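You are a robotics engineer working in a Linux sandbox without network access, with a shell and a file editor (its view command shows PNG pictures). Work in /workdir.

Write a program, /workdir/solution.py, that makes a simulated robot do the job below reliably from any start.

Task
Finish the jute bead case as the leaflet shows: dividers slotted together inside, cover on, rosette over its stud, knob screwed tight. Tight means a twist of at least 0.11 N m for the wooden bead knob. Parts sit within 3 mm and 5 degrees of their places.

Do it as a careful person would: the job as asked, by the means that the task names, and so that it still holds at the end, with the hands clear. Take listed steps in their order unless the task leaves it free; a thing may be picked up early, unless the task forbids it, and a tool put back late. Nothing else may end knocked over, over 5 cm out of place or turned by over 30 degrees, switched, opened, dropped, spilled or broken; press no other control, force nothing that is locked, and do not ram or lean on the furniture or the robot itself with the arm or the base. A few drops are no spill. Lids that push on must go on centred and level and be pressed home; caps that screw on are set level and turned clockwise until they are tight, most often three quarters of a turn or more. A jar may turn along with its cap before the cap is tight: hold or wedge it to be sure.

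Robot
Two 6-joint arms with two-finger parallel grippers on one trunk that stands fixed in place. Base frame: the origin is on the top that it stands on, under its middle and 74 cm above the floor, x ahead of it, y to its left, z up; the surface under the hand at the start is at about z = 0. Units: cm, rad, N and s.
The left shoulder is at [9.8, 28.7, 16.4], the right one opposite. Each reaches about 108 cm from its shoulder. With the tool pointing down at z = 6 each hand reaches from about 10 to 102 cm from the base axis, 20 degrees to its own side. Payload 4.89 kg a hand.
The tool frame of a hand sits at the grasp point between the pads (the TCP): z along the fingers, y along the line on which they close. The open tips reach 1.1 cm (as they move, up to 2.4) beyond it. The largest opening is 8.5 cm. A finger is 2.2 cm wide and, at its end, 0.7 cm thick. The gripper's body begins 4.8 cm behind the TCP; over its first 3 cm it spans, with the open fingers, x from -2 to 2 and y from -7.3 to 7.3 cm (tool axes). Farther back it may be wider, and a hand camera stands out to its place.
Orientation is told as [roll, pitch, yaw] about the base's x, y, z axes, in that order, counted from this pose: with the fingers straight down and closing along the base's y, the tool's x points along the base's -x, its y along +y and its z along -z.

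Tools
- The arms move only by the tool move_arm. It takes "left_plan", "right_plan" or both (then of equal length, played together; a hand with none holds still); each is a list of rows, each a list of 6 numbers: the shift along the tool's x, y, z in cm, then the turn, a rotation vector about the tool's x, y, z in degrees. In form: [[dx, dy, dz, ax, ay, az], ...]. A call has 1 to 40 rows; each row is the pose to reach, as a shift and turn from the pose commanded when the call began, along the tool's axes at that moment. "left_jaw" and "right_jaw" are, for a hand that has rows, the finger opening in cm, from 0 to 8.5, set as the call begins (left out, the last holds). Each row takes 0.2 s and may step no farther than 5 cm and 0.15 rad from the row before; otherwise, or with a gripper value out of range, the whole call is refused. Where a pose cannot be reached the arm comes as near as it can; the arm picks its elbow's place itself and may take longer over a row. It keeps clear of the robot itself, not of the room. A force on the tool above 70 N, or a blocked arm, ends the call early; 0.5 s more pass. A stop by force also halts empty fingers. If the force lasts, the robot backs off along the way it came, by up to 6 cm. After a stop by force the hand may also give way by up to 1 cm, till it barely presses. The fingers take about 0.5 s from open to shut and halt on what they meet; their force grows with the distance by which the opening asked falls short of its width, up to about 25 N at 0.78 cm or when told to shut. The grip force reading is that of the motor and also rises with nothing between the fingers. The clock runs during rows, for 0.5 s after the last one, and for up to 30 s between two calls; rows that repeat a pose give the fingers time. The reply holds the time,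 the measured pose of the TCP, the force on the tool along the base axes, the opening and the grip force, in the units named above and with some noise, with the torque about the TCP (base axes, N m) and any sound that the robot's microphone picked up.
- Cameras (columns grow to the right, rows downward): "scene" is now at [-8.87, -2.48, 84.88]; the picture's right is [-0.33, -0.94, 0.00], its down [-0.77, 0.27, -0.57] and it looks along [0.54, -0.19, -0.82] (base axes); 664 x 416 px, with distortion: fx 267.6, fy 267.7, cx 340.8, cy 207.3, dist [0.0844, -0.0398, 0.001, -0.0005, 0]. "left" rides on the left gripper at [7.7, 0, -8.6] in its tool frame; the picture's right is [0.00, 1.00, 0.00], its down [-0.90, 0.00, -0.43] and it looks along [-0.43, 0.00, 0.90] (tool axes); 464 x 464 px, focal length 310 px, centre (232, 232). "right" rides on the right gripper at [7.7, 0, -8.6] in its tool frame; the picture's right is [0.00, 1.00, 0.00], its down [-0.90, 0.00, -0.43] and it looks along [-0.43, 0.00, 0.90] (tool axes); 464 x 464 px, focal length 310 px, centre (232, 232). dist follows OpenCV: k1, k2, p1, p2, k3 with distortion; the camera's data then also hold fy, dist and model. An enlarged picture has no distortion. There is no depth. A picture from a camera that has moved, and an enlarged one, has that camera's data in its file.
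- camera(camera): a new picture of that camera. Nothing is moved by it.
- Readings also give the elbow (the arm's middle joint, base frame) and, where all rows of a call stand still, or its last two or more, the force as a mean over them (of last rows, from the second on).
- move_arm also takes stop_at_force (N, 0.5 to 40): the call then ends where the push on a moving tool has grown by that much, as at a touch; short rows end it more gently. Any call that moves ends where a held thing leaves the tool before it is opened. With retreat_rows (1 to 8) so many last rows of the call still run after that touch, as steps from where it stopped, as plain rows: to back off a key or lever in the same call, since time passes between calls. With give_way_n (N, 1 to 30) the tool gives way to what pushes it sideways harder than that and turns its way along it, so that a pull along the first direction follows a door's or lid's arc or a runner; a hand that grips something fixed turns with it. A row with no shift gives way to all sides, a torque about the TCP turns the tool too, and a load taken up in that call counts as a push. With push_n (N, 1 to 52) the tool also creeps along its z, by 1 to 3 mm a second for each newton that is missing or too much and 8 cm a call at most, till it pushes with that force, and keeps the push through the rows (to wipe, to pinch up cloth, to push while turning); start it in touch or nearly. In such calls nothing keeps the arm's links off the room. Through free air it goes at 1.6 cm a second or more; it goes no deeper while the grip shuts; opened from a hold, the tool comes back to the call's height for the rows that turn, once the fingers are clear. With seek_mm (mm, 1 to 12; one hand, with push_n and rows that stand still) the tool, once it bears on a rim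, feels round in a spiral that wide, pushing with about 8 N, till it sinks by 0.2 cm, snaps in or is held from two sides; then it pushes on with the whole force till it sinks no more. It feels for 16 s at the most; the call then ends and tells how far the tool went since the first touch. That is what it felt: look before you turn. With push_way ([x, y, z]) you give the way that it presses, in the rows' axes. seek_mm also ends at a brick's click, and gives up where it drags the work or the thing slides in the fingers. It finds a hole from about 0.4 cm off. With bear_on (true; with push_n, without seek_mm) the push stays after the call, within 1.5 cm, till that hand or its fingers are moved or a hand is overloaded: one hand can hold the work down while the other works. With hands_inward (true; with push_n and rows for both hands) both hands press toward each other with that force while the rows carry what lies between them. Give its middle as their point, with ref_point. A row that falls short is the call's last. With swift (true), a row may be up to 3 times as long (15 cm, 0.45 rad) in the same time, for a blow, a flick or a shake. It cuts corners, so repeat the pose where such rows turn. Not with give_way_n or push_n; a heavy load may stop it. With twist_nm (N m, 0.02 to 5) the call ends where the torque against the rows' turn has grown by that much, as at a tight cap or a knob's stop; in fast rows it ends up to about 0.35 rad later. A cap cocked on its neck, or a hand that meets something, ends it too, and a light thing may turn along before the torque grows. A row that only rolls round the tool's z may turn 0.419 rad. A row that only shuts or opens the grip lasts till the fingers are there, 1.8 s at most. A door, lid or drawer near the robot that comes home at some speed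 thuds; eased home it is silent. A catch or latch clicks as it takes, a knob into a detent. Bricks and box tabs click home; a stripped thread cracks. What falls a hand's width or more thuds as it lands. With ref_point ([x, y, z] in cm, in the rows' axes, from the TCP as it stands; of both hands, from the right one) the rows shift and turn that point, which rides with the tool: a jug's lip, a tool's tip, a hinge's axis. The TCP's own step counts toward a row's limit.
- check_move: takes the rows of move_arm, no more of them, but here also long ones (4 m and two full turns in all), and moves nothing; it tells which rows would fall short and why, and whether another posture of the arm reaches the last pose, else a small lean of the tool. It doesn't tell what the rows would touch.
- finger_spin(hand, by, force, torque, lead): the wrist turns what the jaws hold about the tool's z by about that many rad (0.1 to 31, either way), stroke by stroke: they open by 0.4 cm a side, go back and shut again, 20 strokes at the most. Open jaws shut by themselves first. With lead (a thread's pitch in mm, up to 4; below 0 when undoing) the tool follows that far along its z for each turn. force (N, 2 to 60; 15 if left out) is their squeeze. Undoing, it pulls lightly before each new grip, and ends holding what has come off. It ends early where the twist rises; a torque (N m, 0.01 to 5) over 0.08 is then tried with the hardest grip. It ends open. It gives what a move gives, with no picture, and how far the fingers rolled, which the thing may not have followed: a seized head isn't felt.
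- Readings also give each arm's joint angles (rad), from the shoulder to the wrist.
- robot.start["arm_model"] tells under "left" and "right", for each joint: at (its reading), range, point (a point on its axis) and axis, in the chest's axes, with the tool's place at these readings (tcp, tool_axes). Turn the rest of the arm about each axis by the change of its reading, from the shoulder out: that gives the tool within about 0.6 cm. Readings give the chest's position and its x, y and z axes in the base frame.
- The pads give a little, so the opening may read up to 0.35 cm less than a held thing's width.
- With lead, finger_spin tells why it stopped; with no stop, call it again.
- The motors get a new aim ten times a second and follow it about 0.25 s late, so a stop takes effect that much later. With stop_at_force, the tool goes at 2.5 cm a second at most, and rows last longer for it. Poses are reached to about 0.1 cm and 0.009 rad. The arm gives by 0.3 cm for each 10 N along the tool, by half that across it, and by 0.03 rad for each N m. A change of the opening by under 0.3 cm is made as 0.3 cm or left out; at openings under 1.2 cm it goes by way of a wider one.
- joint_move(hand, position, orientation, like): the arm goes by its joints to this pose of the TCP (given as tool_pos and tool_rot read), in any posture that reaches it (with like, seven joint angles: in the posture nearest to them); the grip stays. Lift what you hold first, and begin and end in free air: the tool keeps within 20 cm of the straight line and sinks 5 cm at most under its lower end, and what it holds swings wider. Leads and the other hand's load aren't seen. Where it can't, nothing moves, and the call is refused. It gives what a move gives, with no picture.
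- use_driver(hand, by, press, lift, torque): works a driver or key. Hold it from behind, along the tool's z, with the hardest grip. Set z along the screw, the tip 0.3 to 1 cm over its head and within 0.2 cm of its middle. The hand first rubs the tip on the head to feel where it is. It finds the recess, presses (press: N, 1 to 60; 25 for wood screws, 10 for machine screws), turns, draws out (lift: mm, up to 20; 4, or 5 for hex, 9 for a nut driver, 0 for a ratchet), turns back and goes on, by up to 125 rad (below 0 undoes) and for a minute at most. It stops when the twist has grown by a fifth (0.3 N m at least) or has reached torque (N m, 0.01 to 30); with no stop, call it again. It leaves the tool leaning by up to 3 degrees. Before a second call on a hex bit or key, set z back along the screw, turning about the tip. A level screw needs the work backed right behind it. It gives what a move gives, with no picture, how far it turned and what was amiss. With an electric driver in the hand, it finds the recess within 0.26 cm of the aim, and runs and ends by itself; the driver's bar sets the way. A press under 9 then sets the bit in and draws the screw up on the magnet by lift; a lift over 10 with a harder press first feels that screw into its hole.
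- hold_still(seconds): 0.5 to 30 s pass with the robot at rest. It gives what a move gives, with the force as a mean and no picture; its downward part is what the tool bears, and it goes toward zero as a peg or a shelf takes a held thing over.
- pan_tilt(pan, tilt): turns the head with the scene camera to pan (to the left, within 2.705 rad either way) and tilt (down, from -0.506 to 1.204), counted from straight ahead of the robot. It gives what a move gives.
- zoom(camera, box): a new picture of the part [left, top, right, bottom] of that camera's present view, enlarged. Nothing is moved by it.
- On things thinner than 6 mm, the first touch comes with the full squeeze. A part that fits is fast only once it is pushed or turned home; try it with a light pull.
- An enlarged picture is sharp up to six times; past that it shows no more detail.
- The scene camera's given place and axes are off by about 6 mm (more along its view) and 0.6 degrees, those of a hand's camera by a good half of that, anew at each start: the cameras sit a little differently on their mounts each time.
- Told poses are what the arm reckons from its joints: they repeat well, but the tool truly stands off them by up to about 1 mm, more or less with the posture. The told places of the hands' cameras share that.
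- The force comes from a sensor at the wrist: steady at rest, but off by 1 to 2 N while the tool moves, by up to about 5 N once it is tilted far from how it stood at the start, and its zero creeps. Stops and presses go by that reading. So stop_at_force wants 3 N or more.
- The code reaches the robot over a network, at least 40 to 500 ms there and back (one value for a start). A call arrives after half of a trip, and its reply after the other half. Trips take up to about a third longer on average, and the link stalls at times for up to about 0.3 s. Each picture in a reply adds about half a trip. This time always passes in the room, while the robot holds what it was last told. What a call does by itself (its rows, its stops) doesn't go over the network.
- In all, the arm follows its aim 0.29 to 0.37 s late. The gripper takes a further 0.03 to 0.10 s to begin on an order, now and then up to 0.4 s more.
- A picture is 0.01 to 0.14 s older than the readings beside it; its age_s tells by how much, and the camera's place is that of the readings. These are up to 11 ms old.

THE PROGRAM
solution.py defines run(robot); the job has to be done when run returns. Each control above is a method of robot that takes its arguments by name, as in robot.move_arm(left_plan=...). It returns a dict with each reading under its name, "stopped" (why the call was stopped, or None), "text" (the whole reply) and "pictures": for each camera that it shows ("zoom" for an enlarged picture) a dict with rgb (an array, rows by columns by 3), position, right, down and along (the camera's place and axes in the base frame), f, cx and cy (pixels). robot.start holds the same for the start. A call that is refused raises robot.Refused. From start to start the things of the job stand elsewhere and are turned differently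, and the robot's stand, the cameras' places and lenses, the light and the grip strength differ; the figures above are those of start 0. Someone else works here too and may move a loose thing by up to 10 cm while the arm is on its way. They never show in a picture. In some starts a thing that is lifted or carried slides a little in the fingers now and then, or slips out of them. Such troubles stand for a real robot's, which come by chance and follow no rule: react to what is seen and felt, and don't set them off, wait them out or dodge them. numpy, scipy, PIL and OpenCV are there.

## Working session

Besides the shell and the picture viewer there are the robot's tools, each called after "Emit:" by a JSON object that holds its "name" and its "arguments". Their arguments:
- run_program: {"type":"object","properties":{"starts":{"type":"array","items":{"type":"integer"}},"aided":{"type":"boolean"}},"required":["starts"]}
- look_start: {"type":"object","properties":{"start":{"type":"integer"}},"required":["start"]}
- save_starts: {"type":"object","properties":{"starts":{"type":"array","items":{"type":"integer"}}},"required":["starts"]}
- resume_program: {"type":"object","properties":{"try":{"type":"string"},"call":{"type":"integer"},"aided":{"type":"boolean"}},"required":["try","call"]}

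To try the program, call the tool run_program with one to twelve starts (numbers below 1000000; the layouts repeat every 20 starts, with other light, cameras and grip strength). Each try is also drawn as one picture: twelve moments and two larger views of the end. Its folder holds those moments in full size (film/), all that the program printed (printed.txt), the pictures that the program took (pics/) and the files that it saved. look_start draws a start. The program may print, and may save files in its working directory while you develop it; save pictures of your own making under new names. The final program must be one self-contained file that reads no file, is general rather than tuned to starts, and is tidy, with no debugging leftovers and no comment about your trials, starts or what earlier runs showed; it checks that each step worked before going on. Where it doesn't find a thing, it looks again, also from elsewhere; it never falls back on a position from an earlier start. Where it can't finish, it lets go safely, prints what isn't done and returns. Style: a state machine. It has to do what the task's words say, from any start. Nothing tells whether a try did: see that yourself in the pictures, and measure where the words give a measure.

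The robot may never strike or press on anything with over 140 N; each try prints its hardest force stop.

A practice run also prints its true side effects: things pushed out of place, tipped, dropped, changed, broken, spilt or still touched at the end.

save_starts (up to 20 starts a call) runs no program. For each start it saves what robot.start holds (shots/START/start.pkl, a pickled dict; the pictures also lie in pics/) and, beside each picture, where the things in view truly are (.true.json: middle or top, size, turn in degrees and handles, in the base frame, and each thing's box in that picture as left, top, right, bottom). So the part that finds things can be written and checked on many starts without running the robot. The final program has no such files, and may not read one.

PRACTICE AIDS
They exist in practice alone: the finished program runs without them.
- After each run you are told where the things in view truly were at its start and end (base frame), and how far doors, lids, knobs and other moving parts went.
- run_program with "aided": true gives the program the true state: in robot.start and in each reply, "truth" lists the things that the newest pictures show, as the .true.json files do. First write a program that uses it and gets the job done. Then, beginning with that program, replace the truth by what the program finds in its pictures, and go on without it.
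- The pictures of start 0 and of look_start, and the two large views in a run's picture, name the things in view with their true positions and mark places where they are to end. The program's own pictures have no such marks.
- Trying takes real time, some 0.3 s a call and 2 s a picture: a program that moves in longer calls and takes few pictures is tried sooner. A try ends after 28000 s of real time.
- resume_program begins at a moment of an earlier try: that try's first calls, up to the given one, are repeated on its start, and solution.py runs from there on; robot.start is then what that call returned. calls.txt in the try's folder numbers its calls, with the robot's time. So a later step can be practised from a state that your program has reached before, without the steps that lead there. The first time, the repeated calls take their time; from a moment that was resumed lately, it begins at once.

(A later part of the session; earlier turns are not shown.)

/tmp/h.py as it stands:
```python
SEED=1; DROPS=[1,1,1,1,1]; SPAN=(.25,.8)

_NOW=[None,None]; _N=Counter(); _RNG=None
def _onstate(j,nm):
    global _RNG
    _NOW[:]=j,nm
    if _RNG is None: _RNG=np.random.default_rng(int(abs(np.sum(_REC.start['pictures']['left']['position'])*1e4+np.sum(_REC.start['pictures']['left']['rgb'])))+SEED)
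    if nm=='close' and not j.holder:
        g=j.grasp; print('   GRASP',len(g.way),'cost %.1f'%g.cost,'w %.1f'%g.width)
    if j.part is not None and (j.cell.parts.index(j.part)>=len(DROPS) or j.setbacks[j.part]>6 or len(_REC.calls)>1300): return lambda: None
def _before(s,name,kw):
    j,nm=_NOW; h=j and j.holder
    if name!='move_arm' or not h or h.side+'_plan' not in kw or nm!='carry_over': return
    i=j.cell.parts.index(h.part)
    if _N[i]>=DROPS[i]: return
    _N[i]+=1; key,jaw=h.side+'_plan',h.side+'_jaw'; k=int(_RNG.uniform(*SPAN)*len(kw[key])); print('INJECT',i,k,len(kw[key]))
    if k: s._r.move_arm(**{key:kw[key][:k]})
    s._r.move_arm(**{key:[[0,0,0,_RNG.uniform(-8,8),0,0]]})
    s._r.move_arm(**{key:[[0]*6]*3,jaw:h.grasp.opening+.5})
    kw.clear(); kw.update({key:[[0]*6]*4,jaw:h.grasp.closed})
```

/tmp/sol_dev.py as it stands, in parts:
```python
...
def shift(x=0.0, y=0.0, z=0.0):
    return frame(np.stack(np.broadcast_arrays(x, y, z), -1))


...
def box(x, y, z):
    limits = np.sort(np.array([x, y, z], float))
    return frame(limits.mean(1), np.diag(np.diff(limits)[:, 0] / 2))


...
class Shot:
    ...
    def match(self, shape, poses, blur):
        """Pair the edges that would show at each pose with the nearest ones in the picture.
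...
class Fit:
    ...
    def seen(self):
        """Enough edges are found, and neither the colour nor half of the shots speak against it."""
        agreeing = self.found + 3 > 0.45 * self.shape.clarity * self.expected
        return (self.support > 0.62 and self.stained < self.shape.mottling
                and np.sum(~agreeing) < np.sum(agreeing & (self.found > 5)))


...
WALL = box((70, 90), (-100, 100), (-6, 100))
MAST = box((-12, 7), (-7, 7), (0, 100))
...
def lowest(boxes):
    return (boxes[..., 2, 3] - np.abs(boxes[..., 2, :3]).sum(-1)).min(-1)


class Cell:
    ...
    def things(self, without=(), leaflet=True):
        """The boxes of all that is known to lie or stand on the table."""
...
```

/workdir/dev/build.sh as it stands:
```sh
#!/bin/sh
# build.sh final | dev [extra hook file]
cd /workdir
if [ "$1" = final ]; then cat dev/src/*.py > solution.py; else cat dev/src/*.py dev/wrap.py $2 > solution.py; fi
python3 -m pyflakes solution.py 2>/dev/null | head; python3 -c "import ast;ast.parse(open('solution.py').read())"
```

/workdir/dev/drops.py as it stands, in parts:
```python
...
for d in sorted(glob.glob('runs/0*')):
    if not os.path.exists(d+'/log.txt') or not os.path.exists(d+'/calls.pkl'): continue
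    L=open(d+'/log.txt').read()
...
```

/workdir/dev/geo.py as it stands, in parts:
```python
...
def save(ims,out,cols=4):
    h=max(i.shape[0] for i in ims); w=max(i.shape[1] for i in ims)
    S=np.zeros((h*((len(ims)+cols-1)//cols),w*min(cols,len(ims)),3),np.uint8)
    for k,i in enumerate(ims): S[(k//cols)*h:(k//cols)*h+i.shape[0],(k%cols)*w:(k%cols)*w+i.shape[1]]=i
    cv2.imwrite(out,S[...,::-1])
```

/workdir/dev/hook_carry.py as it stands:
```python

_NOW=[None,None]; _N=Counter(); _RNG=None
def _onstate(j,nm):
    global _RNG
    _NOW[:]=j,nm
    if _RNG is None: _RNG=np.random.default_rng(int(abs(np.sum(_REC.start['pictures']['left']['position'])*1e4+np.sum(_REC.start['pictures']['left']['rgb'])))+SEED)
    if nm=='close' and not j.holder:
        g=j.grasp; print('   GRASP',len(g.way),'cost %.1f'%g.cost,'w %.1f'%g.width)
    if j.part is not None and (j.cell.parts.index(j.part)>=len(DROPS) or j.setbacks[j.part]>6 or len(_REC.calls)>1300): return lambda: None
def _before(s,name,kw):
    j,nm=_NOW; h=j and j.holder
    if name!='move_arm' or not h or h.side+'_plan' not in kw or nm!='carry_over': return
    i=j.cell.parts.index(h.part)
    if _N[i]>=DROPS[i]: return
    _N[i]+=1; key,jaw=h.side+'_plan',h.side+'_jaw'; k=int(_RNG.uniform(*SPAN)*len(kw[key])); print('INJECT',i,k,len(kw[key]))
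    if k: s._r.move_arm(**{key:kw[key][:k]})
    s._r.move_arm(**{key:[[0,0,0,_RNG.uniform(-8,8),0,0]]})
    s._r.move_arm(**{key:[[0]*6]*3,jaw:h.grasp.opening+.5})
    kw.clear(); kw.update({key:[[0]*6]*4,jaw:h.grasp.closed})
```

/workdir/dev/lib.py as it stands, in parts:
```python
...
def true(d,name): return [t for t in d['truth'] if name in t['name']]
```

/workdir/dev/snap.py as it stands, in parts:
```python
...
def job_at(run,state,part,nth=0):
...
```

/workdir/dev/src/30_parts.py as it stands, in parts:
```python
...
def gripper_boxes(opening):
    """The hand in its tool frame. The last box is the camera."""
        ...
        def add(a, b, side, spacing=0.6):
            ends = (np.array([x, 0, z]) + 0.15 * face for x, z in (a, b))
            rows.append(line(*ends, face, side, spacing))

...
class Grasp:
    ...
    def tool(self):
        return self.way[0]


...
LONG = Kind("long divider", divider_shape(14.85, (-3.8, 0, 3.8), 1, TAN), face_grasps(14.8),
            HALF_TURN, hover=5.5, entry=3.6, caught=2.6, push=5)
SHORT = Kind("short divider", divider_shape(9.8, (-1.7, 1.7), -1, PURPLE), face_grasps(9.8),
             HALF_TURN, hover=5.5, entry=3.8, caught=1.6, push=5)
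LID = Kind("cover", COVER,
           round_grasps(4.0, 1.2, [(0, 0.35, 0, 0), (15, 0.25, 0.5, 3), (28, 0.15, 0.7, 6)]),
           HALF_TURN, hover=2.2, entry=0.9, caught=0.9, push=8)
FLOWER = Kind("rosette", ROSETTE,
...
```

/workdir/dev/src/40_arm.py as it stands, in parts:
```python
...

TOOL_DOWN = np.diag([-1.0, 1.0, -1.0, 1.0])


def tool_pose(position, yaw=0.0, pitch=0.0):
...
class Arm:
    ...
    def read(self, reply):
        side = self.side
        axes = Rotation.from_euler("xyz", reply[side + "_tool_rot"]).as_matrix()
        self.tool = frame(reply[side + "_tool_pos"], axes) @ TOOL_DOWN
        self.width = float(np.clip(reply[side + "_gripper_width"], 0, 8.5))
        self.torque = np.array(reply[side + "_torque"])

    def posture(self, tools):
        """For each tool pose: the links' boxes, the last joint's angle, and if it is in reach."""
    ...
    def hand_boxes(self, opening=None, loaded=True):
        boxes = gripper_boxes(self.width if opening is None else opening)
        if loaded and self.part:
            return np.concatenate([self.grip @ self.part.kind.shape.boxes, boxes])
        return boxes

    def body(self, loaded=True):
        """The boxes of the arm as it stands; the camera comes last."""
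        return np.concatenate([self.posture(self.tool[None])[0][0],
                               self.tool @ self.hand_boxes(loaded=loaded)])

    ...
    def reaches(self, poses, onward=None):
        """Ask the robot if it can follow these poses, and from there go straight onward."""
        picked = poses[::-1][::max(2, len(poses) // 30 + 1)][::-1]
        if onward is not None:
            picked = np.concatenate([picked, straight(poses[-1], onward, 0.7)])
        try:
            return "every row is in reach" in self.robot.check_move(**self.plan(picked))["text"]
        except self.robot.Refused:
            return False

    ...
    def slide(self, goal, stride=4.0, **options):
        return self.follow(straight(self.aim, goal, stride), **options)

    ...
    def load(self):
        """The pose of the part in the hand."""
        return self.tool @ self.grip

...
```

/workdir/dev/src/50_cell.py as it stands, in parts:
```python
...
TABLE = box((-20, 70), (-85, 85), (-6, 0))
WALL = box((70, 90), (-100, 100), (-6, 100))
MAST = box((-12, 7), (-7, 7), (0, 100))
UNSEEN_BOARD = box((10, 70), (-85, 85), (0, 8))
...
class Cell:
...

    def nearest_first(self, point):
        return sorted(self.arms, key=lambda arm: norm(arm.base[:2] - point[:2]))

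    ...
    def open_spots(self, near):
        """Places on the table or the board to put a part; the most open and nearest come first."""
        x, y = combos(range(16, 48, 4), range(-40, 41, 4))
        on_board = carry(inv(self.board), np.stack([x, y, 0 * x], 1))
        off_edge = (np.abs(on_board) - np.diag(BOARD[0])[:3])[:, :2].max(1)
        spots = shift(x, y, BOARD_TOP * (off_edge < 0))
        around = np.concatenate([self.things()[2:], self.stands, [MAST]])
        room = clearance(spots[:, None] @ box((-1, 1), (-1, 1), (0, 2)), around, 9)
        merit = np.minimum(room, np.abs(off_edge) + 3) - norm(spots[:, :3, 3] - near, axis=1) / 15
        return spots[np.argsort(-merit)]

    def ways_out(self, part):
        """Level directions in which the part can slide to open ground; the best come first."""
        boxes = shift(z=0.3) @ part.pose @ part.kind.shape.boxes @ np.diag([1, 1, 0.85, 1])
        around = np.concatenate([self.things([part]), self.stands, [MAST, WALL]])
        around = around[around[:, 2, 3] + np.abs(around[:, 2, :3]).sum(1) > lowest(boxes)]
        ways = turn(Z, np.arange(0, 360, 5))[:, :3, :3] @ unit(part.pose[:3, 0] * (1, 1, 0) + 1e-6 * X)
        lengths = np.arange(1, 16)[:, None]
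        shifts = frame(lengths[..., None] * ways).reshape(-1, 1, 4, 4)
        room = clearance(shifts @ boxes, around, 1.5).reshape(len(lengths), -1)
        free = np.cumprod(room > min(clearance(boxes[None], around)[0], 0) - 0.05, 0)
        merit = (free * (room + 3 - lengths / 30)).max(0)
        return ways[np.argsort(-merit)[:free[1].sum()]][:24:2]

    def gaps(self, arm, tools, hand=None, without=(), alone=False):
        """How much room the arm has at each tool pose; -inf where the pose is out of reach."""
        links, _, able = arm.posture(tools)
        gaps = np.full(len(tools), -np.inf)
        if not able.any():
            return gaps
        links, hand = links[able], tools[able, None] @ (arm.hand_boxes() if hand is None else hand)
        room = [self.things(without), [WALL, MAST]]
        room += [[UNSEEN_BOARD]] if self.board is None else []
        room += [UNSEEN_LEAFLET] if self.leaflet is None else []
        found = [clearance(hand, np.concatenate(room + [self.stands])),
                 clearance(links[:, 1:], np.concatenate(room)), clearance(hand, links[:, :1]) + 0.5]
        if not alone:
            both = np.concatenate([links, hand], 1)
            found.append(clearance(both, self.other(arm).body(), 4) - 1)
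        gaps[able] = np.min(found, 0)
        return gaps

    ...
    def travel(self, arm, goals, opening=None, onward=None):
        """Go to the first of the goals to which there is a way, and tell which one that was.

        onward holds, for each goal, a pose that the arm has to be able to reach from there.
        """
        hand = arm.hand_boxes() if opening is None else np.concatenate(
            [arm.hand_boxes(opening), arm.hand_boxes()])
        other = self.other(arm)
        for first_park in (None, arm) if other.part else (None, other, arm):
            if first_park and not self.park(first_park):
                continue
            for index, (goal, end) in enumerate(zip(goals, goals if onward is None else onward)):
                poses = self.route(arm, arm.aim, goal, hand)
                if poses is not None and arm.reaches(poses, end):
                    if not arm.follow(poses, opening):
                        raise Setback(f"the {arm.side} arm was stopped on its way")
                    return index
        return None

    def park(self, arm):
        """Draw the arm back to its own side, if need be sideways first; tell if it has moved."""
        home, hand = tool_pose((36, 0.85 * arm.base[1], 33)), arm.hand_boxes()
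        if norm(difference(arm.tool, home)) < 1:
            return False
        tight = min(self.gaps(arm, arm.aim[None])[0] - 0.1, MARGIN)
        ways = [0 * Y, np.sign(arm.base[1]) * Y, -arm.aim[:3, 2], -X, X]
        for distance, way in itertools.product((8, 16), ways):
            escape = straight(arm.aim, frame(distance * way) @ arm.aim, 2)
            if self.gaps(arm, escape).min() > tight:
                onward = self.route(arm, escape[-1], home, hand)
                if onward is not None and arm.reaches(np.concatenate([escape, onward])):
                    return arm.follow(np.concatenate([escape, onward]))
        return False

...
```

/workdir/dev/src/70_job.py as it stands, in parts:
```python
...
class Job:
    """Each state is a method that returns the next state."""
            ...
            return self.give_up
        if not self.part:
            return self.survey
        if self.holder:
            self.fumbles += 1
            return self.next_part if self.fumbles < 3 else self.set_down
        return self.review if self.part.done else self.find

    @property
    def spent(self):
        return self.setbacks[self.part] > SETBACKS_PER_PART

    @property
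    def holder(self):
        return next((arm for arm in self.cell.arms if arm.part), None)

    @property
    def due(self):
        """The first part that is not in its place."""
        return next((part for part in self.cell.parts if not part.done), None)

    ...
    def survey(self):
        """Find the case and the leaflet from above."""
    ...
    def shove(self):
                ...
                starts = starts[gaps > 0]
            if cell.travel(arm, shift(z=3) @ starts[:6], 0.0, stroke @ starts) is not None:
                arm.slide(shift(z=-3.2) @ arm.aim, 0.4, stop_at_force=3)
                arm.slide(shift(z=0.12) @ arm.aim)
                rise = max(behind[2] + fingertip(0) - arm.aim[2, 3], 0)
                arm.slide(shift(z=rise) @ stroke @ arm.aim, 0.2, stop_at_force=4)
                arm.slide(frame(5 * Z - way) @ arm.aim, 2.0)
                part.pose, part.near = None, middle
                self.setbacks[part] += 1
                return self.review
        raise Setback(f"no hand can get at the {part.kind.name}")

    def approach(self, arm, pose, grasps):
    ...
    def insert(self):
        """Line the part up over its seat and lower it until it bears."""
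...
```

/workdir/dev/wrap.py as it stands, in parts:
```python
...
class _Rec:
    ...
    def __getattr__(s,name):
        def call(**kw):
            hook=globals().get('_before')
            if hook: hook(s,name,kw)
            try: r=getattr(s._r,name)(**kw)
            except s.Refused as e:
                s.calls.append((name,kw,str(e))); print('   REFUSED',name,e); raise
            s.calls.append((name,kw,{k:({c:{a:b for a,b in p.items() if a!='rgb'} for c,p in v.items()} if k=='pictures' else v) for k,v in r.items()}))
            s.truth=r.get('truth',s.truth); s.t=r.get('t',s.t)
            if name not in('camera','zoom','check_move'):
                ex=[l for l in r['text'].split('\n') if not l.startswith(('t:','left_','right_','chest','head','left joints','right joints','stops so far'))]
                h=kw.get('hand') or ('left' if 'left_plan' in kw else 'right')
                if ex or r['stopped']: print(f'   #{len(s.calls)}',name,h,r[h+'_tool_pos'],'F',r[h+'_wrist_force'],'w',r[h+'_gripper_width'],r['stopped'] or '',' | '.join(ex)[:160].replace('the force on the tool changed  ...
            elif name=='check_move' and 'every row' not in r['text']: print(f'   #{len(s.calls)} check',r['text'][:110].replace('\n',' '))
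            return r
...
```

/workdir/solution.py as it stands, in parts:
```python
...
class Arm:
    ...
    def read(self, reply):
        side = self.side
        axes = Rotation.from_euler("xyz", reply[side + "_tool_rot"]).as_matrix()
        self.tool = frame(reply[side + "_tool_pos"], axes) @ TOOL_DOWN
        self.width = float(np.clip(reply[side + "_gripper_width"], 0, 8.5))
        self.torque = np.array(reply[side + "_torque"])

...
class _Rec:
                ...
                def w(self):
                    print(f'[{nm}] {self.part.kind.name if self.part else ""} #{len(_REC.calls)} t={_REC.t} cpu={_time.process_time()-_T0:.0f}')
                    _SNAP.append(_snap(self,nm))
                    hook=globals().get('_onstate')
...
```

```bash
cd /workdir; cat > dev/ev2.py <<'E'
"""ev2.py RUN from to: moves with states and the things that truly moved"""
import sys,pickle,re,numpy as np
run=sys.argv[1]; a,b=map(int,sys.argv[2:4]); st,calls=pickle.load(open(run+'/calls.pkl','rb'))
S={}
for l in open(run+'/log.txt'):
    m=re.match(r'\[(\w+)\].*?#(\d+)',l)
    if m: S.setdefault(int(m[2]),[]).append(m[1])
last={}; pend=[]
for i,(n,kw,r) in enumerate(calls,1):
    if i>=a: pend+=S.get(i-1,[])
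    if isinstance(r,str) or n in('check_move','zoom','camera'): continue
    mv=[]; cnt={}
    for t in r.get('truth',[]):
        k=cnt[t['name']]=cnt.get(t['name'],0)+1; key=(t['name'],k); v=np.array([*t['centre'],t['tilt']/10])
        if key in last and np.abs(v-last[key]).max()>.25: mv.append('%s%d %s t%d y%.0f'%(t['name'].split()[0 if 'divider' in t['name'] else -1],k,str(t['centre']).replace(',',''),t['tilt'],t['yaw'])); last[key]=v
        last.setdefault(key,v)
    if a<=i<=b:
        h=kw.get('hand') or ('left' if 'left_plan' in kw else 'right'); F=r[h+'_wrist_force']
        if mv or pend or r['stopped'] or len(sys.argv)>4: print(i,*pend,h[0].upper(),'%.1f %.1f %.1f'%tuple(r[h+'_tool_pos']),'w',r[h+'_gripper_width'],('F%s'%F if np.abs(F).max()>3 else ''),(r['stopped'] or '')[8:70],'|',*mv[:3]); pend=[]
E
python3 dev/ev2.py runs/046_start72 325 357; echo; python3 dev/ev2.py runs/046_start75 195 221; echo;  python3 dev/ev2.py runs/046_start77 360 445
```

```text
327 find L 30.5 16.0 11.2 w 2.28   |
333 reach L 26.3 17.5 8.5 w 2.28   |
335 close L 26.4 18.3 6.8 w 2.28   |
337 L 26.4 20.9 4.1 w 2.33   | short1 [31.0 22.3 1.6] t71 y-2
338 L 26.4 22.1 4.8 w 2.28   | short1 [30.5 22.3 2.2] t52 y-16
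339 L 27.3 22.0 4.8 w 2.28   | short1 [30.5 22.4 2.2] t49 y-16
340 L 27.3 21.9 5.1 w 0.31 F[1.2, 0.5, 10.5]  | short1 [30.7 22.9 3.2] t29 y-4
341 L 27.3 22.1 10.5 w 0.29   | short1 [30.6 23.0 8.5] t28 y-4
343 carry_over L 29.4 4.3 11.1 w 0.19   | short1 [32.7 4.7 7.4] t9 y-1
345 carry_over L 28.9 0.5 11.2 w 0.19   | short1 [32.1 0.7 7.6] t13 y-2
347 align L 28.9 0.5 11.2 w 0.19   |
350 carry_over L 28.9 0.5 11.2 w 0.19   |
352 align R 43.0 3.6 20.0 w 1.8   |
357 set_down L 19.7 6.0 11.1 w 0.0  in row 7 (left hand): the held thing left the tool; the comman | long1 [34.5 0.6 4.1] t7 y-90 long2 [31.2 0.6 3.7] t7 y-90 short1 [32.7 1.5 5.8] t6 y-6

198 reach L 28.8 35.6 10.5 w 1.82   |
200 close L 28.2 35.5 8.6 w 1.82   |
203 L 27.7 35.5 11.5 w 0.26   | short2 [27.5 35.4 8.7] t0 y0
205 carry_over L 29.4 8.9 11.6 w 0.13   | short2 [28.4 9.2 6.5] t23 y0
207 carry_over L 27.8 5.5 11.8 w 0.13 F[2.3, 6.9, 3.5]  | long1 [27.7 2.2 3.4] t1 y-90 long2 [24.3 2.3 3.4] t1 y-90 short1 [26.0 -1.5 3.3] t1 y-1
209 align L 27.8 5.5 11.8 w 0.13 F[2.1, 6.5, 3.5]  |
212 carry_over L 27.8 5.5 11.7 w 0.13 F[2.3, 8.3, 4.8]  |
214 align R 21.6 -4.7 18.0 w 1.82   |
219 set_down L 46.4 -24.6 9.4 w 0.13   | short2 [43.9 -24.3 4.7] t6 y-4
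221 set_down L 46.3 -24.5 9.2 w 0.13   |

362 L 32.5 25.0 11.4 w 0.29   | short1 [32.4 25.0 8.7] t0 y0
364 carry_over R 40.5 -23.0 26.5 w 4.79   |
367 L 34.4 3.5 11.4 w 0.29   | short1 [34.1 3.2 7.6] t8 y0
369 carry_over L 32.5 -3.3 11.5 w 0.29   | short1 [32.2 -3.3 7.7] t8 y0
371 align R 41.8 -15.0 15.4 w 4.79   |
375 insert L 32.5 -3.2 12.2 w 0.29   | short1 [32.2 -3.2 8.4] t8 y0
376 L 33.2 -3.2 12.2 w 0.29   | short1 [32.3 -3.2 8.4] t2 y0
377 L 33.3 -3.3 9.0 w 0.29  in row 13 (left hand): the force on the tool changed by as muc | short1 [32.4 -3.2 5.3] t3 y0
378 L 33.0 -3.3 12.2 w 0.29   | short1 [32.3 -3.3 8.1] t5 y0
380 carry_over hand_over set_down L 19.5 -4.8 12.3 w 0.0  in row 10 (left hand): the held thing left the tool; the comma | long1 [34.9 1.0 4.5] t8 y-84 long2 [31.6 0.7 4.1] t9 y-84 short1 [33.4 -3.5 6.0] t10 y5
381 note_drop L 19.5 -4.8 12.3 w 1.8   |
384 search R 34.6 -8.4 17.9 w 4.79   |
432 reach R 32.5 -4.6 13.6 w 1.8   |
434 close R 32.7 -4.3 11.7 w 1.8   |
437 R 33.1 -3.9 13.5 w 0.29   | short1 [33.4 -3.5 10.8] t10 y5
439 carry_over R 32.6 -3.3 11.5 w 0.29   | short1 [32.6 -3.3 8.8] t0 y0
441 align L 32.5 7.6 20.7 w 8.53   |
445 insert R 32.6 -3.3 11.5 w 0.29   |
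```

```bash
cd /workdir; cat > /tmp/sl.py <<'E'
import re,glob,pickle,numpy as np,os,sys,collections
R=collections.defaultdict(list)
for d in sorted(glob.glob('runs/0*')):
    if d<'runs/020' or not os.path.exists(d+'/log.txt') or not os.path.exists(d+'/calls.pkl'): continue
    L=open(d+'/log.txt').read()
    if '_RESUME=' in open(d+'/solution.py').read() or 'INJECT' in L: continue
    st,calls=pickle.load(open(d+'/calls.pkl','rb'))
    if 'truth' not in st: continue
    S=[(m[1],m[2].split()[0],int(m[3])) for m in re.finditer(r'^\[(\w+)\] (\w.*?) #(\d+)',L,re.M)]
    for k in range(1,len(S)-2):
        if S[k][0]=='carry_over' and S[k-1][0]=='close' and S[k+1][0]=='align':
            nm=S[k][1]
            def rel(n):
                c=calls[n-1]; h='left' if 'left_plan' in calls[S[k][2]-1][1] else 'right'; p=np.array(c[2][h+'_tool_pos'])
                t=min((t for t in c[2]['truth'] if nm in t['name']),key=lambda t:np.linalg.norm(t['centre']-p)); return t['foot_top_z'][0]-p[2],t['tilt'],t['foot_top_z'][0]
            try: a,b=rel(S[k][2]-1),rel(S[k+1][2])
            except Exception: continue
            R[nm].append((round(float(b[0]-a[0]),1),b[1],b[2],d[5:8]+d[14:]))
for k,v in R.items(): print(k,len(v),sorted(v,key=lambda x:x[2])[:7])
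E
python3 /tmp/sl.py
```

```text
long 142 [(-0.9, 4, 5.9, '02630'), (-0.8, 3, 6.1, '03449'), (-0.8, 0, 6.1, '03451'), (-0.5, 0, 6.4, '02414'), (-0.4, 0, 6.5, '02632'), (-0.2, 1, 6.6, '02428'), (-0.3, 0, 6.6, '02524')]
short 200 [(-16.8, 0, 0.9, '03453'), (-0.6, 0, 6.2, '02420'), (-0.5, 0, 6.2, '02428'), (-11.4, 4, 6.2, '02428'), (-0.4, 0, 6.3, '02528'), (-0.4, 0, 6.3, '02636'), (-0.1, 1, 6.4, '02428')]
cover 75 [(-0.6, 1, 7.0, '04462'), (-0.5, 0, 7.1, '0216'), (-0.5, 0, 7.1, '03446'), (-0.2, 1, 7.2, '02219'), (-0.1, 1, 7.2, '04460'), (-0.1, 1, 7.3, '02213'), (-0.1, 0, 7.3, '02528')]
rosette 64 [(-0.2, 18, 10.1, '02414'), (-0.1, 16, 10.2, '02634'), (-0.6, 3, 10.6, '02529'), (1.1, 5, 10.8, '0212'), (-0.2, 4, 10.8, '02427'), (0.7, 3, 10.8, '02637'), (-0.2, 2, 10.8, '03449')]
knob 61 [(-0.1, 77, 10.6, '0205'), (-0.0, 1, 11.1, '0216'), (0.3, 2, 11.1, '02523'), (0.3, 1, 11.1, '02640'), (1.2, 179, 11.1, '02641'), (0.1, 1, 11.1, '03450'), (-0.0, 0, 11.1, '03451')]
```

```bash
cd /workdir; python3 - <<'E'
import pickle
st,calls=pickle.load(open('runs/046_start75/calls.pkl','rb'))
for i in range(215,221):
    n,kw,r=calls[i]
    if n=='move_arm': print(i+1,list(kw),len(list(kw.values())[0]),r['left_tool_pos'],r['left_tool_rot'],r['left_elbow'],r['left_wrist_force'],'R',r['right_tool_pos'],r['right_tool_rot'],r['right_elbow'],r['stopped'])
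import numpy as np
for side in('left','right'):
    E=np.array([c[2][side+'_elbow'] for c in calls if c[0]=='move_arm']); print(side,E.min(0),E.max(0))
for i,c in enumerate(calls):
    if c[0]=='move_arm' and min(c[2]['left_elbow'][0],c[2]['right_elbow'][0])<-22: print(i+1,list(c[1])[0],c[2]['left_elbow'],c[2]['right_elbow'],c[2]['right_tool_pos'],c[2]['stopped'])
E
python3 -c "
from PIL import Image; im=Image.open('/workdir/runs/046_start75/film.png'); print(im.size); im.resize((1400,int(im.height*1400/im.width))).save('/workdir/pics/a.png')"
```

```text
216 ['left_plan'] 2 [27.74, 5.52, 11.67] [-0.006, 0.204, -0.002] [6.09, 40.99, 58.89] [2.7, 7.0, 3.9] R [21.58, -4.72, 18.0] [0.003, -0.782, 1.042] [-7.1, -51.31, 55.78] None
219 ['left_plan'] 15 [46.43, -24.56, 9.36] [-0.012, 0.517, -0.014] [31.59, 17.51, 39.8] [0.1, -0.1, 0.9] R [21.56, -4.7, 18.02] [0.002, -0.782, 1.044] [-7.01, -51.29, 55.81] None
221 ['left_plan'] 6 [46.29, -24.49, 9.2] [-0.012, 0.513, -0.012] [31.5, 17.61, 39.98] [0.5, -0.6, 1.1] R [21.55, -4.7, 18.04] [0.002, -0.782, 1.044] [-7.01, -51.29, 55.81] None
left [-28.4   17.51  35.8 ] [31.59 53.79 58.92]
right [-18.99 -69.7   48.61] [ 13.5  -32.7   58.89]
55 left_plan [-24.21, 47.0, 45.89] [4.91, -69.7, 48.61] [4.96, -20.47, 26.72] None
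109 left_plan [-28.4, 26.29, 35.8] [-5.0, -51.1, 56.38] [24.0, -2.5, 20.59] None
(1280, 1000)
```

View /workdir/pics/a.png

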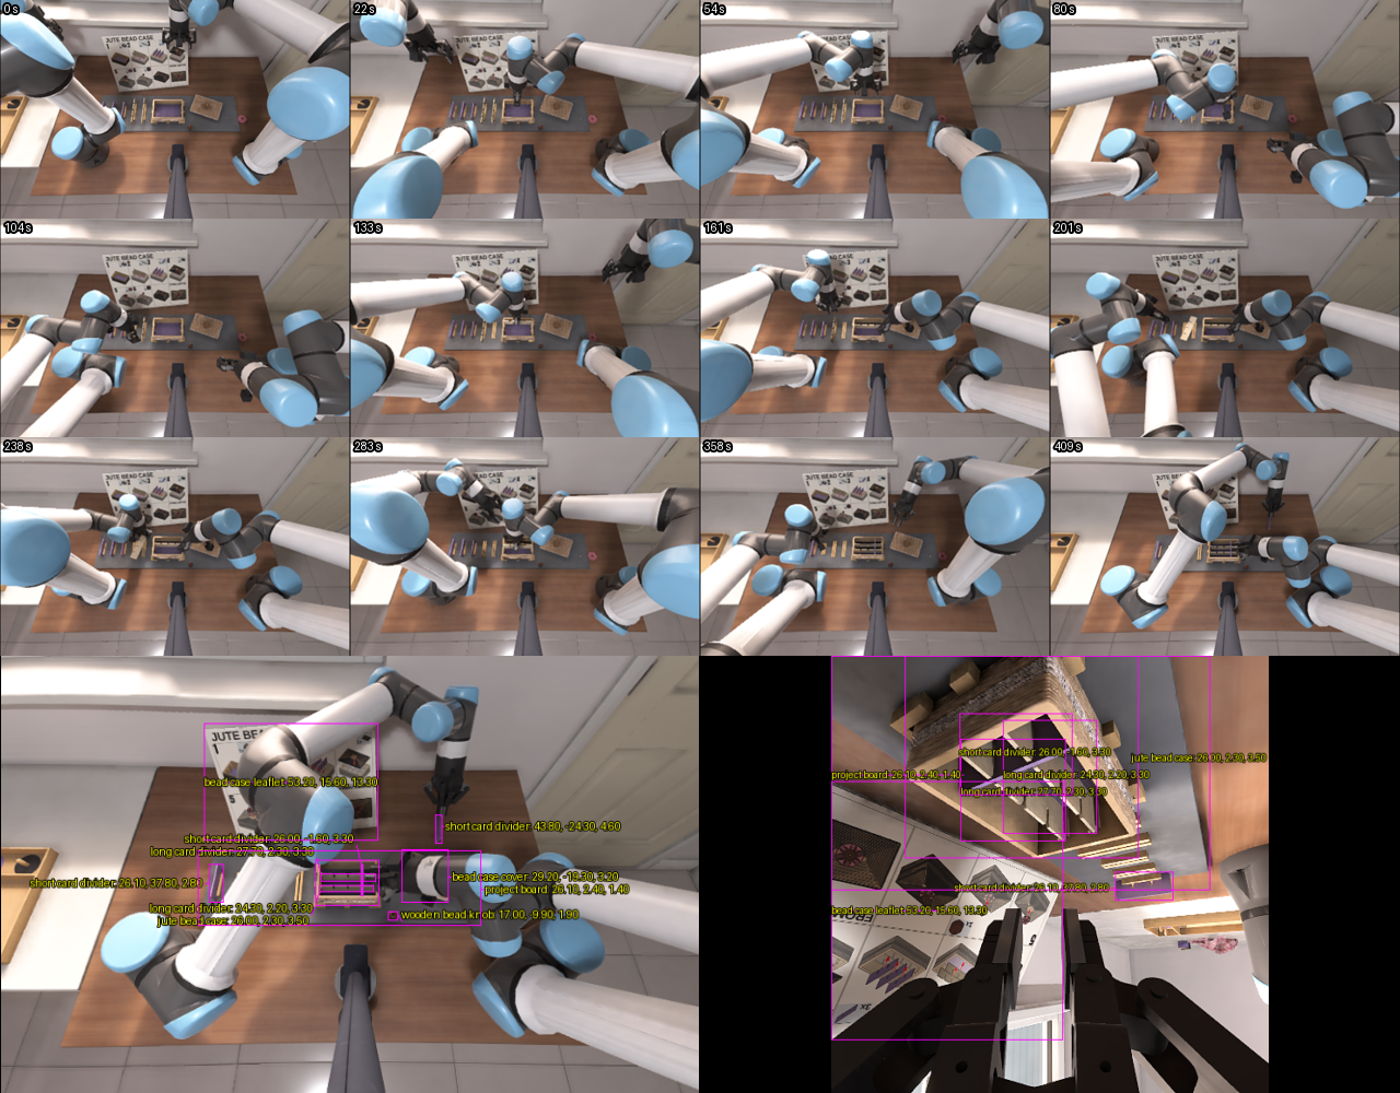

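```bash
cd /workdir; cat > /tmp/wx.py <<'E'
import sys,glob,pickle,os; sys.path.insert(0,'dev'); import snap,numpy as np
m,j=snap.job_at('runs/046_start75','set_down',3,0); np.set_printoptions(precision=1,suppress=True,linewidth=200)
def far(run):
    st,calls=pickle.load(open(run+'/calls.pkl','rb')); out=[]
    for a in j.cell.arms:
        T=[]
        for r in [st]+[c[2] for c in calls if c[0]=='move_arm' and not isinstance(c[2],str)]: a.read(r); T.append(a.tool)
        T=np.array(T); B=np.concatenate([a.posture(T)[0],T[:,None]@m.gripper_boxes(8.5)],1); x=B[...,0,3]+np.abs(B[...,0,:3]).sum(-1)
        out.append((x[:1].max(),x[3:].max(), np.sum(x[3:].max(1)>60)))
    return np.round(out,0)
a=j.cell.arms[0]; st,calls=pickle.load(open('runs/046_start75/calls.pkl','rb')); a.read(calls[220][2]); B=a.posture(a.tool[None])[0][0]; print(B[:,:3,3],B[:,0,3]+np.abs(B[:,0,:3]).sum(-1))
for r in sorted(glob.glob('runs/04[46]_*')): print(r[5:],far(r).ravel())
E
python3 /tmp/wx.py; grep -h '"name"' -r shots/*/pics/*.true.json | sort | uniq -c | sort -rn | head -3 | cut -c1-300; python3 - <<'E'
import json,glob,collections
N=collections.defaultdict(list)
for f in glob.glob('/workdir/shots/*/pics/*.true.json'):
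    d=json.load(open(f)); d=d if isinstance(d,list) else next(v for v in d.values() if isinstance(v,list))
    for t in d:
        if not any(k in t['name'] for k in('divider','bead','rosette','board')): N[t['name']].append((t.get('centre') or t.get('top'),t.get('size')))
for k,v in N.items(): print(k,len(v),sorted(map(str,v))[0])
E
```

```text
[[  9.6  19.9  28.2]
 [ 45.7   4.4  37. ]
 [ 55.7 -13.4  34.1]
 [ 54.8 -21.2  32.2]] [32.8 67.  65.6 64.7]
044_start60 [67. 65. 22. 61. 66. 20.]
044_start61 [61. 65. 24. 61. 66.  9.]
044_start62 [71. 71. 16. 66. 57.  0.]
044_start63 [59. 68. 38. 53. 65.  5.]
044_start64 [50. 59.  0. 62. 62.  1.]
044_start65 [57. 64. 14. 60. 65. 18.]
044_start66 [58. 62. 20. 67. 67. 24.]
044_start67 [54. 68. 65. 64. 68. 35.]
044_start68 [54. 64. 15. 61. 67. 43.]
044_start69 [66. 63. 37. 61. 64. 28.]
044_start70 [71. 71. 39. 66. 63. 16.]
044_start71 [47. 63. 49. 61. 67. 48.]
046_start72 [70. 65.  9. 61. 64. 41.]
046_start73 [60. 68.  3. 60. 68. 12.]
046_start74 [63. 59.  0. 64. 64. 14.]
046_start75 [59. 67.  2. 53. 59.  0.]
046_start76 [70. 67.  4. 55. 66. 43.]
046_start77 [60. 67. 10. 65. 65. 10.]
      1 {"time_s": 0.0, "things": [{"name": "long card divider", "centre": [32.5, 9.0, 2.8], "size": [14.8, 0.3, 3.8], "yaw": 0.0, "tilt": 0, "foot_top_z": [0.9, 4.7]}, {"name": "long card divider", "centre": [32.5, 14.5, 2.8], "size": [14.8, 0.3, 3.8], "yaw": 0.0, "tilt": 0, "foot_top_z": [0.9, 4.7
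      1 {"time_s": 0.0, "things": [{"name": "long card divider", "centre": [32.5, 9.0, 2.8], "size": [14.8, 0.3, 3.8], "yaw": 0.0, "tilt": 0, "foot_top_z": [0.9, 4.7]}, {"name": "long card divider", "centre": [32.5, 14.5, 2.8], "size": [14.8, 0.3, 3.8], "yaw": 0.0, "tilt": 0, "foot_top_z": [0.9, 4.7
      1 {"time_s": 0.0, "things": [{"name": "long card divider", "centre": [32.5, 9.0, 2.8], "size": [14.8, 0.3, 3.8], "yaw": 0.0, "tilt": 0, "foot_top_z": [0.9, 4.7]}, {"name": "long card divider", "centre": [32.5, 14.5, 2.8], "size": [14.8, 0.3, 3.8], "yaw": 0.0, "tilt": 0, "foot_top_z": [0.9, 4.7
```

```bash
cd /workdir; python3 - <<'E'
import sys; sys.path.insert(0,'dev'); from lib import sub,between
sub('50','WALL = box((70, 90), (-100, 100), (-6, 100))\n','BACKGROUND = box((34, 90), (-100, 100), (-6, 100))  # behind the case: wall, sills and shelves\n')
sub('50','''    def nearest_first(''','''    @property
    def fixtures(self):
        return np.array([shift(27 if self.board is None else self.board[0, 3]) @ BACKGROUND, MAST])

    def nearest_first(''')
sub('50','self.stands, [MAST, WALL]])','self.stands, self.fixtures])')
sub('50','self.stands, [MAST]])','self.stands, self.fixtures])')
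sub('50','[self.things(without), [WALL, MAST]]','[self.things(without), self.fixtures]')
sub('50','''        hand = arm.hand_boxes() if opening is None else np.concatenate(
            [arm.hand_boxes(opening), arm.hand_boxes()])
        other = self.other(arm)
''','''        hand, other = arm.bulk(opening), self.other(arm)
''')
sub('50','33)), arm.hand_boxes()','33)), arm.bulk()')
sub('40','''    def body(self''','''    def bulk(self, opening=None):
        """What has to stay clear on a way: also a new opening, and a part that slides down."""
        boxes = [self.hand_boxes()] + ([] if opening is None else [gripper_boxes(opening)])
        if self.part:
            boxes.append(inv(self.tool) @ shift(z=-SAG) @ self.load @ self.part.kind.shape.boxes)
        return np.concatenate(boxes)

    def body(self''')
sub('40','TOOL_DOWN = np.diag([-1.0, 1.0, -1.0, 1.0])\n','TOOL_DOWN = np.diag([-1.0, 1.0, -1.0, 1.0])\nSAG = 1.3  # how far a part may slide down in the fingers unnoticed\n')
sub('30','HALF_TURN, hover=5.5, entry=3.6','HALF_TURN, hover=6.8, entry=3.6')
sub('30','HALF_TURN, hover=5.5, entry=3.8','HALF_TURN, hover=6.8, entry=3.8')
sub('30','hover=2.2,','hover=2.8,')
sub('70','''        self.setbacks[part] += 1
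        boxes = arm.hand_boxes()
''','''        self.setbacks[part] += 1
        boxes = arm.hand_boxes()
        arm.slide(shift(z=np.clip(12 - lowest(arm.tool @ boxes), 0, 4)) @ arm.aim, 1.5)
''')
sub('dev/hook_carry.py',"    kw.clear(); kw.update({key:[[0]*6]*4,jaw:h.grasp.closed})","""    if _RNG.uniform()<CLEAN: s._r.move_arm(**{key:[[0,0,-2,0,0,0],[0,0,-4,0,0,0]]})
    kw.clear(); kw.update({key:[[0]*6]*4,jaw:h.grasp.closed})""")
E
grep -n WALL dev/src/*; cat dev/sb.sh | head; (echo "SEED=1; DROPS=[1,1,1,1,1]; SPAN=(.25,.8); CLEAN=.8"; cat dev/hook_carry.py) > /tmp/h.py; dev/build.sh dev /tmp/h.py
cat > /tmp/sv.py <<'E'
import sys,glob,pickle,os,io,contextlib; sys.path.insert(0,'dev'); import snap,numpy as np
m,j=snap.job_at('runs/046_start75','set_down',3,0); R=type(j.robot); seen=set(); bad=0
for run in sorted(glob.glob('runs/0[2-4]*_*')):
    if not os.path.exists(run+'/calls.pkl') or run.split('_')[1] in seen: continue
    seen.add(run.split('_')[1]); st,calls=pickle.load(open(run+'/calls.pkl','rb'))
    for p in st['pictures'].values(): p['rgb']=np.zeros((464,464,3),np.uint8)
    R.start=st; j=m.Job(R()); j.cell.shoot=lambda a:None
    def stop(*a): raise snap.Stop
    m.level_poses=stop; f=io.StringIO()
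    try:
        with contextlib.redirect_stdout(f): j.survey()
    except snap.Stop: 
        if f.getvalue().count('move')>4: bad+=1
    except m.Setback as e: print(run,e,st['left_tool_pos'],st['right_tool_pos'])
print(len(seen),bad)
E
python3 /tmp/sv.py
```

```text
#!/bin/sh
# sb.sh N RUN...: each setback with the N lines before it
n=$1; shift
for r in "$@"; do echo "=== $r"; W=${W:-170} dev/log.sh $r | sed 's/hand would fall short: row [0-9, ]*(row [0-9]*://' | grep -E -B$n 'Setback|Traceback|Error|Not done|REFUSED' | grep -v '^--'; done
72 40
```

Emit:
{"name": "run_program", "arguments": {"starts": [72,75,77,78,79,80], "aided": true}}

```text
start 72: the program ran to its end; ended at 855 s after 429 calls; force stops 0; side effects: none; picture: runs/047_start72/film.png
truly, at the start (base frame, cm): long card divider middle [32.5, 14.0, 2.8], turned 0.0 degrees; long card divider middle [32.5, 19.5, 2.8], turned 0.0 degrees; short card divider middle [32.5, 25.0, 2.8], turned 0.0 degrees; short card divider middle [32.5, 30.5, 2.8], turned 0.0 degrees; short card divider middle [32.5, 36.0, 2.8], turned 0.0 degrees; bead case cover middle [32.5, -21.0, 3.2], turned -90.0 degrees; pierced rosette middle [21.9, -35.3, 1.4], turned -76.0 degrees; wooden bead knob middle [44.6, -26.2, 1.4], turned 128.0 degrees; bead case leaflet middle [60.2, 6.1, 13.3], turned -83.0 degrees; jute bead case middle [32.5, 0.5, 3.5], turned -90.0 degrees; project board middle [32.5, 0.5, 1.4], turned -90.0 degrees
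truly, at the end (base frame, cm): long card divider middle [34.2, 0.5, 3.3], turned -90.0 degrees; long card divider middle [30.8, 0.5, 3.3], turned -90.0 degrees; short card divider middle [32.5, -3.3, 3.3], turned 0.0 degrees; short card divider middle [32.5, 0.5, 3.3], turned -1.0 degrees; short card divider middle [32.6, 4.3, 3.3], turned 0.0 degrees; bead case cover middle [32.5, -21.0, 3.2], turned -90.0 degrees; pierced rosette middle [21.9, -35.3, 1.4], turned -76.0 degrees; wooden bead knob middle [44.6, -26.2, 1.4], turned 128.0 degrees; jute bead case middle [32.5, 0.5, 3.5], turned -90.0 degrees; project board middle [32.5, 0.5, 1.4], turned -90.0 degrees; bead case leaflet middle [60.2, 6.1, 13.3], turned -83.0 degrees
setbacks 6 | [find] cover #410 t=854.4 cpu=168

start 75: the program ran to its end; ended at 1105 s after 578 calls; force stops 0; side effects: none; picture: runs/047_start75/film.png
truly, at the start (base frame, cm): long card divider middle [27.5, 19.0, 2.8], turned 0.0 degrees; long card divider middle [27.5, 24.5, 2.8], turned 0.0 degrees; short card divider middle [27.5, 30.0, 2.8], turned 0.0 degrees; short card divider middle [27.5, 35.5, 2.8], turned 0.0 degrees; short card divider middle [27.5, 41.0, 2.8], turned 0.0 degrees; bead case cover middle [30.6, -16.2, 3.2], turned -111.0 degrees; pierced rosette middle [24.0, -35.9, 0.5], turned 114.0 degrees; wooden bead knob middle [18.4, -6.8, 1.9], turned -105.0 degrees; bead case leaflet middle [53.2, 15.6, 13.3], turned -83.0 degrees; jute bead case middle [27.5, 5.5, 3.5], turned -90.0 degrees; project board middle [27.5, 5.5, 1.4], turned -90.0 degrees
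truly, at the end (base frame, cm): long card divider middle [29.3, 5.4, 3.3], turned 90.0 degrees; long card divider middle [25.9, 5.4, 3.3], turned 90.0 degrees; short card divider middle [27.6, 5.5, 3.3], turned 0.0 degrees; short card divider middle [27.5, 1.7, 3.3], turned 0.0 degrees; short card divider middle [27.6, 9.2, 3.3], turned 0.0 degrees; bead case cover middle [30.6, -16.2, 3.2], turned -111.0 degrees; pierced rosette middle [24.0, -35.9, 0.5], turned 114.0 degrees; wooden bead knob middle [18.4, -6.8, 1.9], turned -105.0 degrees; jute bead case middle [27.6, 5.5, 3.5], turned -90.0 degrees; project board middle [27.5, 5.5, 1.4], turned -90.0 degrees; bead case leaflet middle [53.2, 15.6, 13.3], turned -83.0 degrees
setbacks 9 | [find] cover #561 t=1103.9 cpu=231

start 77: the program ran to its end; ended at 915 s after 506 calls; force stops 0; side effects: none; picture: runs/047_start77/film.png
truly, at the start (base frame, cm): long card divider middle [32.5, 14.0, 2.8], turned 0.0 degrees; long card divider middle [32.5, 19.5, 2.8], turned 0.0 degrees; short card divider middle [32.5, 25.0, 2.8], turned 0.0 degrees; short card divider middle [32.5, 30.5, 2.8], turned 0.0 degrees; short card divider middle [32.5, 36.0, 2.8], turned 0.0 degrees; bead case cover middle [32.5, -21.0, 3.2], turned -90.0 degrees; pierced rosette middle [21.1, -39.2, 1.1], turned 84.0 degrees; wooden bead knob middle [42.9, -23.7, 1.9], turned 149.0 degrees; bead case leaflet middle [58.7, -4.4, 13.3], turned -84.0 degrees; jute bead case middle [32.5, 0.5, 3.5], turned -90.0 degrees; project board middle [32.5, 0.5, 1.4], turned -90.0 degrees
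truly, at the end (base frame, cm): long card divider middle [34.1, 0.4, 3.3], turned 90.0 degrees; long card divider middle [30.8, 0.4, 3.3], turned 90.0 degrees; short card divider middle [32.5, -3.4, 3.3], turned 0.0 degrees; short card divider middle [32.5, 0.4, 3.3], turned 0.0 degrees; short card divider middle [32.5, 4.1, 3.3], turned 0.0 degrees; bead case cover middle [32.5, -21.0, 3.2], turned -90.0 degrees; pierced rosette middle [21.1, -39.3, 1.1], turned 84.0 degrees; wooden bead knob middle [42.9, -23.7, 1.9], turned 149.0 degrees; jute bead case middle [32.5, 0.4, 3.5], turned -90.0 degrees; project board middle [32.5, 0.5, 1.4], turned -90.0 degrees; bead case leaflet middle [58.7, -4.4, 13.3], turned -84.0 degrees
setbacks 10 | [find] cover #487 t=914.5 cpu=152

start 78: the program ran to its end; ended at 1071 s after 542 calls; force stops 0; side effects: none; picture: runs/047_start78/film.png
truly, at the start (base frame, cm): long card divider middle [32.5, 14.0, 2.8], turned 0.0 degrees; long card divider middle [32.5, 19.5, 2.8], turned 0.0 degrees; short card divider middle [32.5, 25.0, 2.8], turned 0.0 degrees; short card divider middle [32.5, 30.5, 2.8], turned 0.0 degrees; short card divider middle [32.5, 36.0, 2.8], turned 0.0 degrees; bead case cover middle [33.8, -18.4, 3.2], turned -151.0 degrees; pierced rosette middle [23.0, -35.0, 1.4], turned -175.0 degrees; wooden bead knob middle [39.1, -34.1, 1.9], turned 46.0 degrees; bead case leaflet middle [59.3, 4.0, 13.3], turned -86.0 degrees; jute bead case middle [32.5, 0.5, 3.5], turned -90.0 degrees; project board middle [32.5, 0.5, 1.4], turned -90.0 degrees
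truly, at the end (base frame, cm): long card divider middle [34.3, 1.5, 3.3], turned -90.0 degrees; long card divider middle [30.9, 1.5, 3.3], turned -90.0 degrees; short card divider middle [32.6, -2.2, 3.3], turned 0.0 degrees; short card divider middle [32.6, 1.6, 3.3], turned 0.0 degrees; short card divider middle [32.6, 5.3, 3.3], turned 180.0 degrees; bead case cover middle [33.9, -17.3, 3.2], turned -151.0 degrees; pierced rosette middle [23.1, -33.9, 1.4], turned -175.0 degrees; wooden bead knob middle [39.2, -33.0, 1.9], turned 46.0 degrees; jute bead case middle [32.6, 1.6, 3.5], turned -90.0 degrees; project board middle [32.5, 1.6, 1.4], turned -90.0 degrees; bead case leaflet middle [59.3, 4.0, 13.3], turned -86.0 degrees
setbacks 8 | [find] cover #523 t=1069.7 cpu=153

start 79: the program ran to its end; ended at 546 s after 257 calls; force stops 0; side effects: none; picture: runs/047_start79/film.png
truly, at the start (base frame, cm): long card divider middle [32.5, 14.0, 2.8], turned 0.0 degrees; long card divider middle [32.5, 19.5, 2.8], turned 0.0 degrees; short card divider middle [32.5, 25.0, 2.8], turned 0.0 degrees; short card divider middle [32.5, 30.5, 2.8], turned 0.0 degrees; short card divider middle [32.5, 36.0, 2.8], turned 0.0 degrees; bead case cover middle [36.0, -20.2, 3.2], turned -105.0 degrees; pierced rosette middle [9.8, -27.1, 0.5], turned 133.0 degrees; wooden bead knob middle [44.6, -32.6, 1.4], turned 165.0 degrees; bead case leaflet middle [56.4, 1.3, 13.3], turned -86.0 degrees; jute bead case middle [32.5, 0.5, 3.5], turned -90.0 degrees; project board middle [32.5, 0.5, 1.4], turned -90.0 degrees
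truly, at the end (base frame, cm): long card divider middle [34.2, 0.5, 3.3], turned -90.0 degrees; long card divider middle [8.5, -1.5, 0.2], turned -123.0 degrees; short card divider middle [32.5, 25.0, 2.8], turned 0.0 degrees; short card divider middle [32.5, 30.5, 2.8], turned 0.0 degrees; short card divider middle [32.5, 36.0, 2.8], turned 0.0 degrees; bead case cover middle [36.0, -20.2, 3.2], turned -105.0 degrees; pierced rosette middle [9.8, -27.1, 0.5], turned 133.0 degrees; wooden bead knob middle [44.6, -32.6, 1.4], turned 165.0 degrees
setbacks 7 | [find] long divider #249 t=545.5 cpu=93

start 80: the program ran to its end; ended at 1228 s after 602 calls; force stops 1, the hardest at 70 N; side effects: none; picture: runs/047_start80/film.png
truly, at the start (base frame, cm): long card divider middle [32.5, 14.0, 2.8], turned 0.0 degrees; long card divider middle [32.5, 19.5, 2.8], turned 0.0 degrees; short card divider middle [32.5, 25.0, 2.8], turned 0.0 degrees; short card divider middle [32.5, 30.5, 2.8], turned 0.0 degrees; short card divider middle [32.5, 36.0, 2.8], turned 0.0 degrees; bead case cover middle [37.9, -20.2, 3.2], turned -102.0 degrees; pierced rosette middle [22.3, -39.0, 1.2], turned 59.0 degrees; wooden bead knob middle [44.6, -36.6, 1.4], turned -9.0 degrees; bead case leaflet middle [59.7, 2.4, 13.3], turned -90.0 degrees; jute bead case middle [32.5, 0.5, 3.5], turned -90.0 degrees; project board middle [32.5, 0.5, 1.4], turned -90.0 degrees
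truly, at the end (base frame, cm): long card divider middle [34.1, 0.3, 3.3], turned -90.0 degrees; long card divider middle [30.7, 0.4, 3.3], turned -90.0 degrees; short card divider middle [32.4, -3.4, 3.3], turned -1.0 degrees; short card divider middle [32.4, 0.3, 3.3], turned 0.0 degrees; short card divider middle [32.5, 4.2, 3.3], turned 0.0 degrees; bead case cover middle [37.9, -20.4, 3.2], turned -102.0 degrees; pierced rosette middle [22.3, -39.2, 1.2], turned 59.0 degrees; jute bead case middle [32.5, 0.4, 3.5], turned -90.0 degrees; project board middle [32.5, 0.3, 1.4], turned -90.0 degrees; bead case leaflet middle [59.7, 2.4, 13.3], turned -90.0 degrees
truly, parts that move: light switch rocker turns from -7 (shut) to 7 (open) degrees: 7 at the start, 7 to 7 on the way, 7 at the end
setbacks 11 | [find] cover #583 t=1226.5 cpu=181
```

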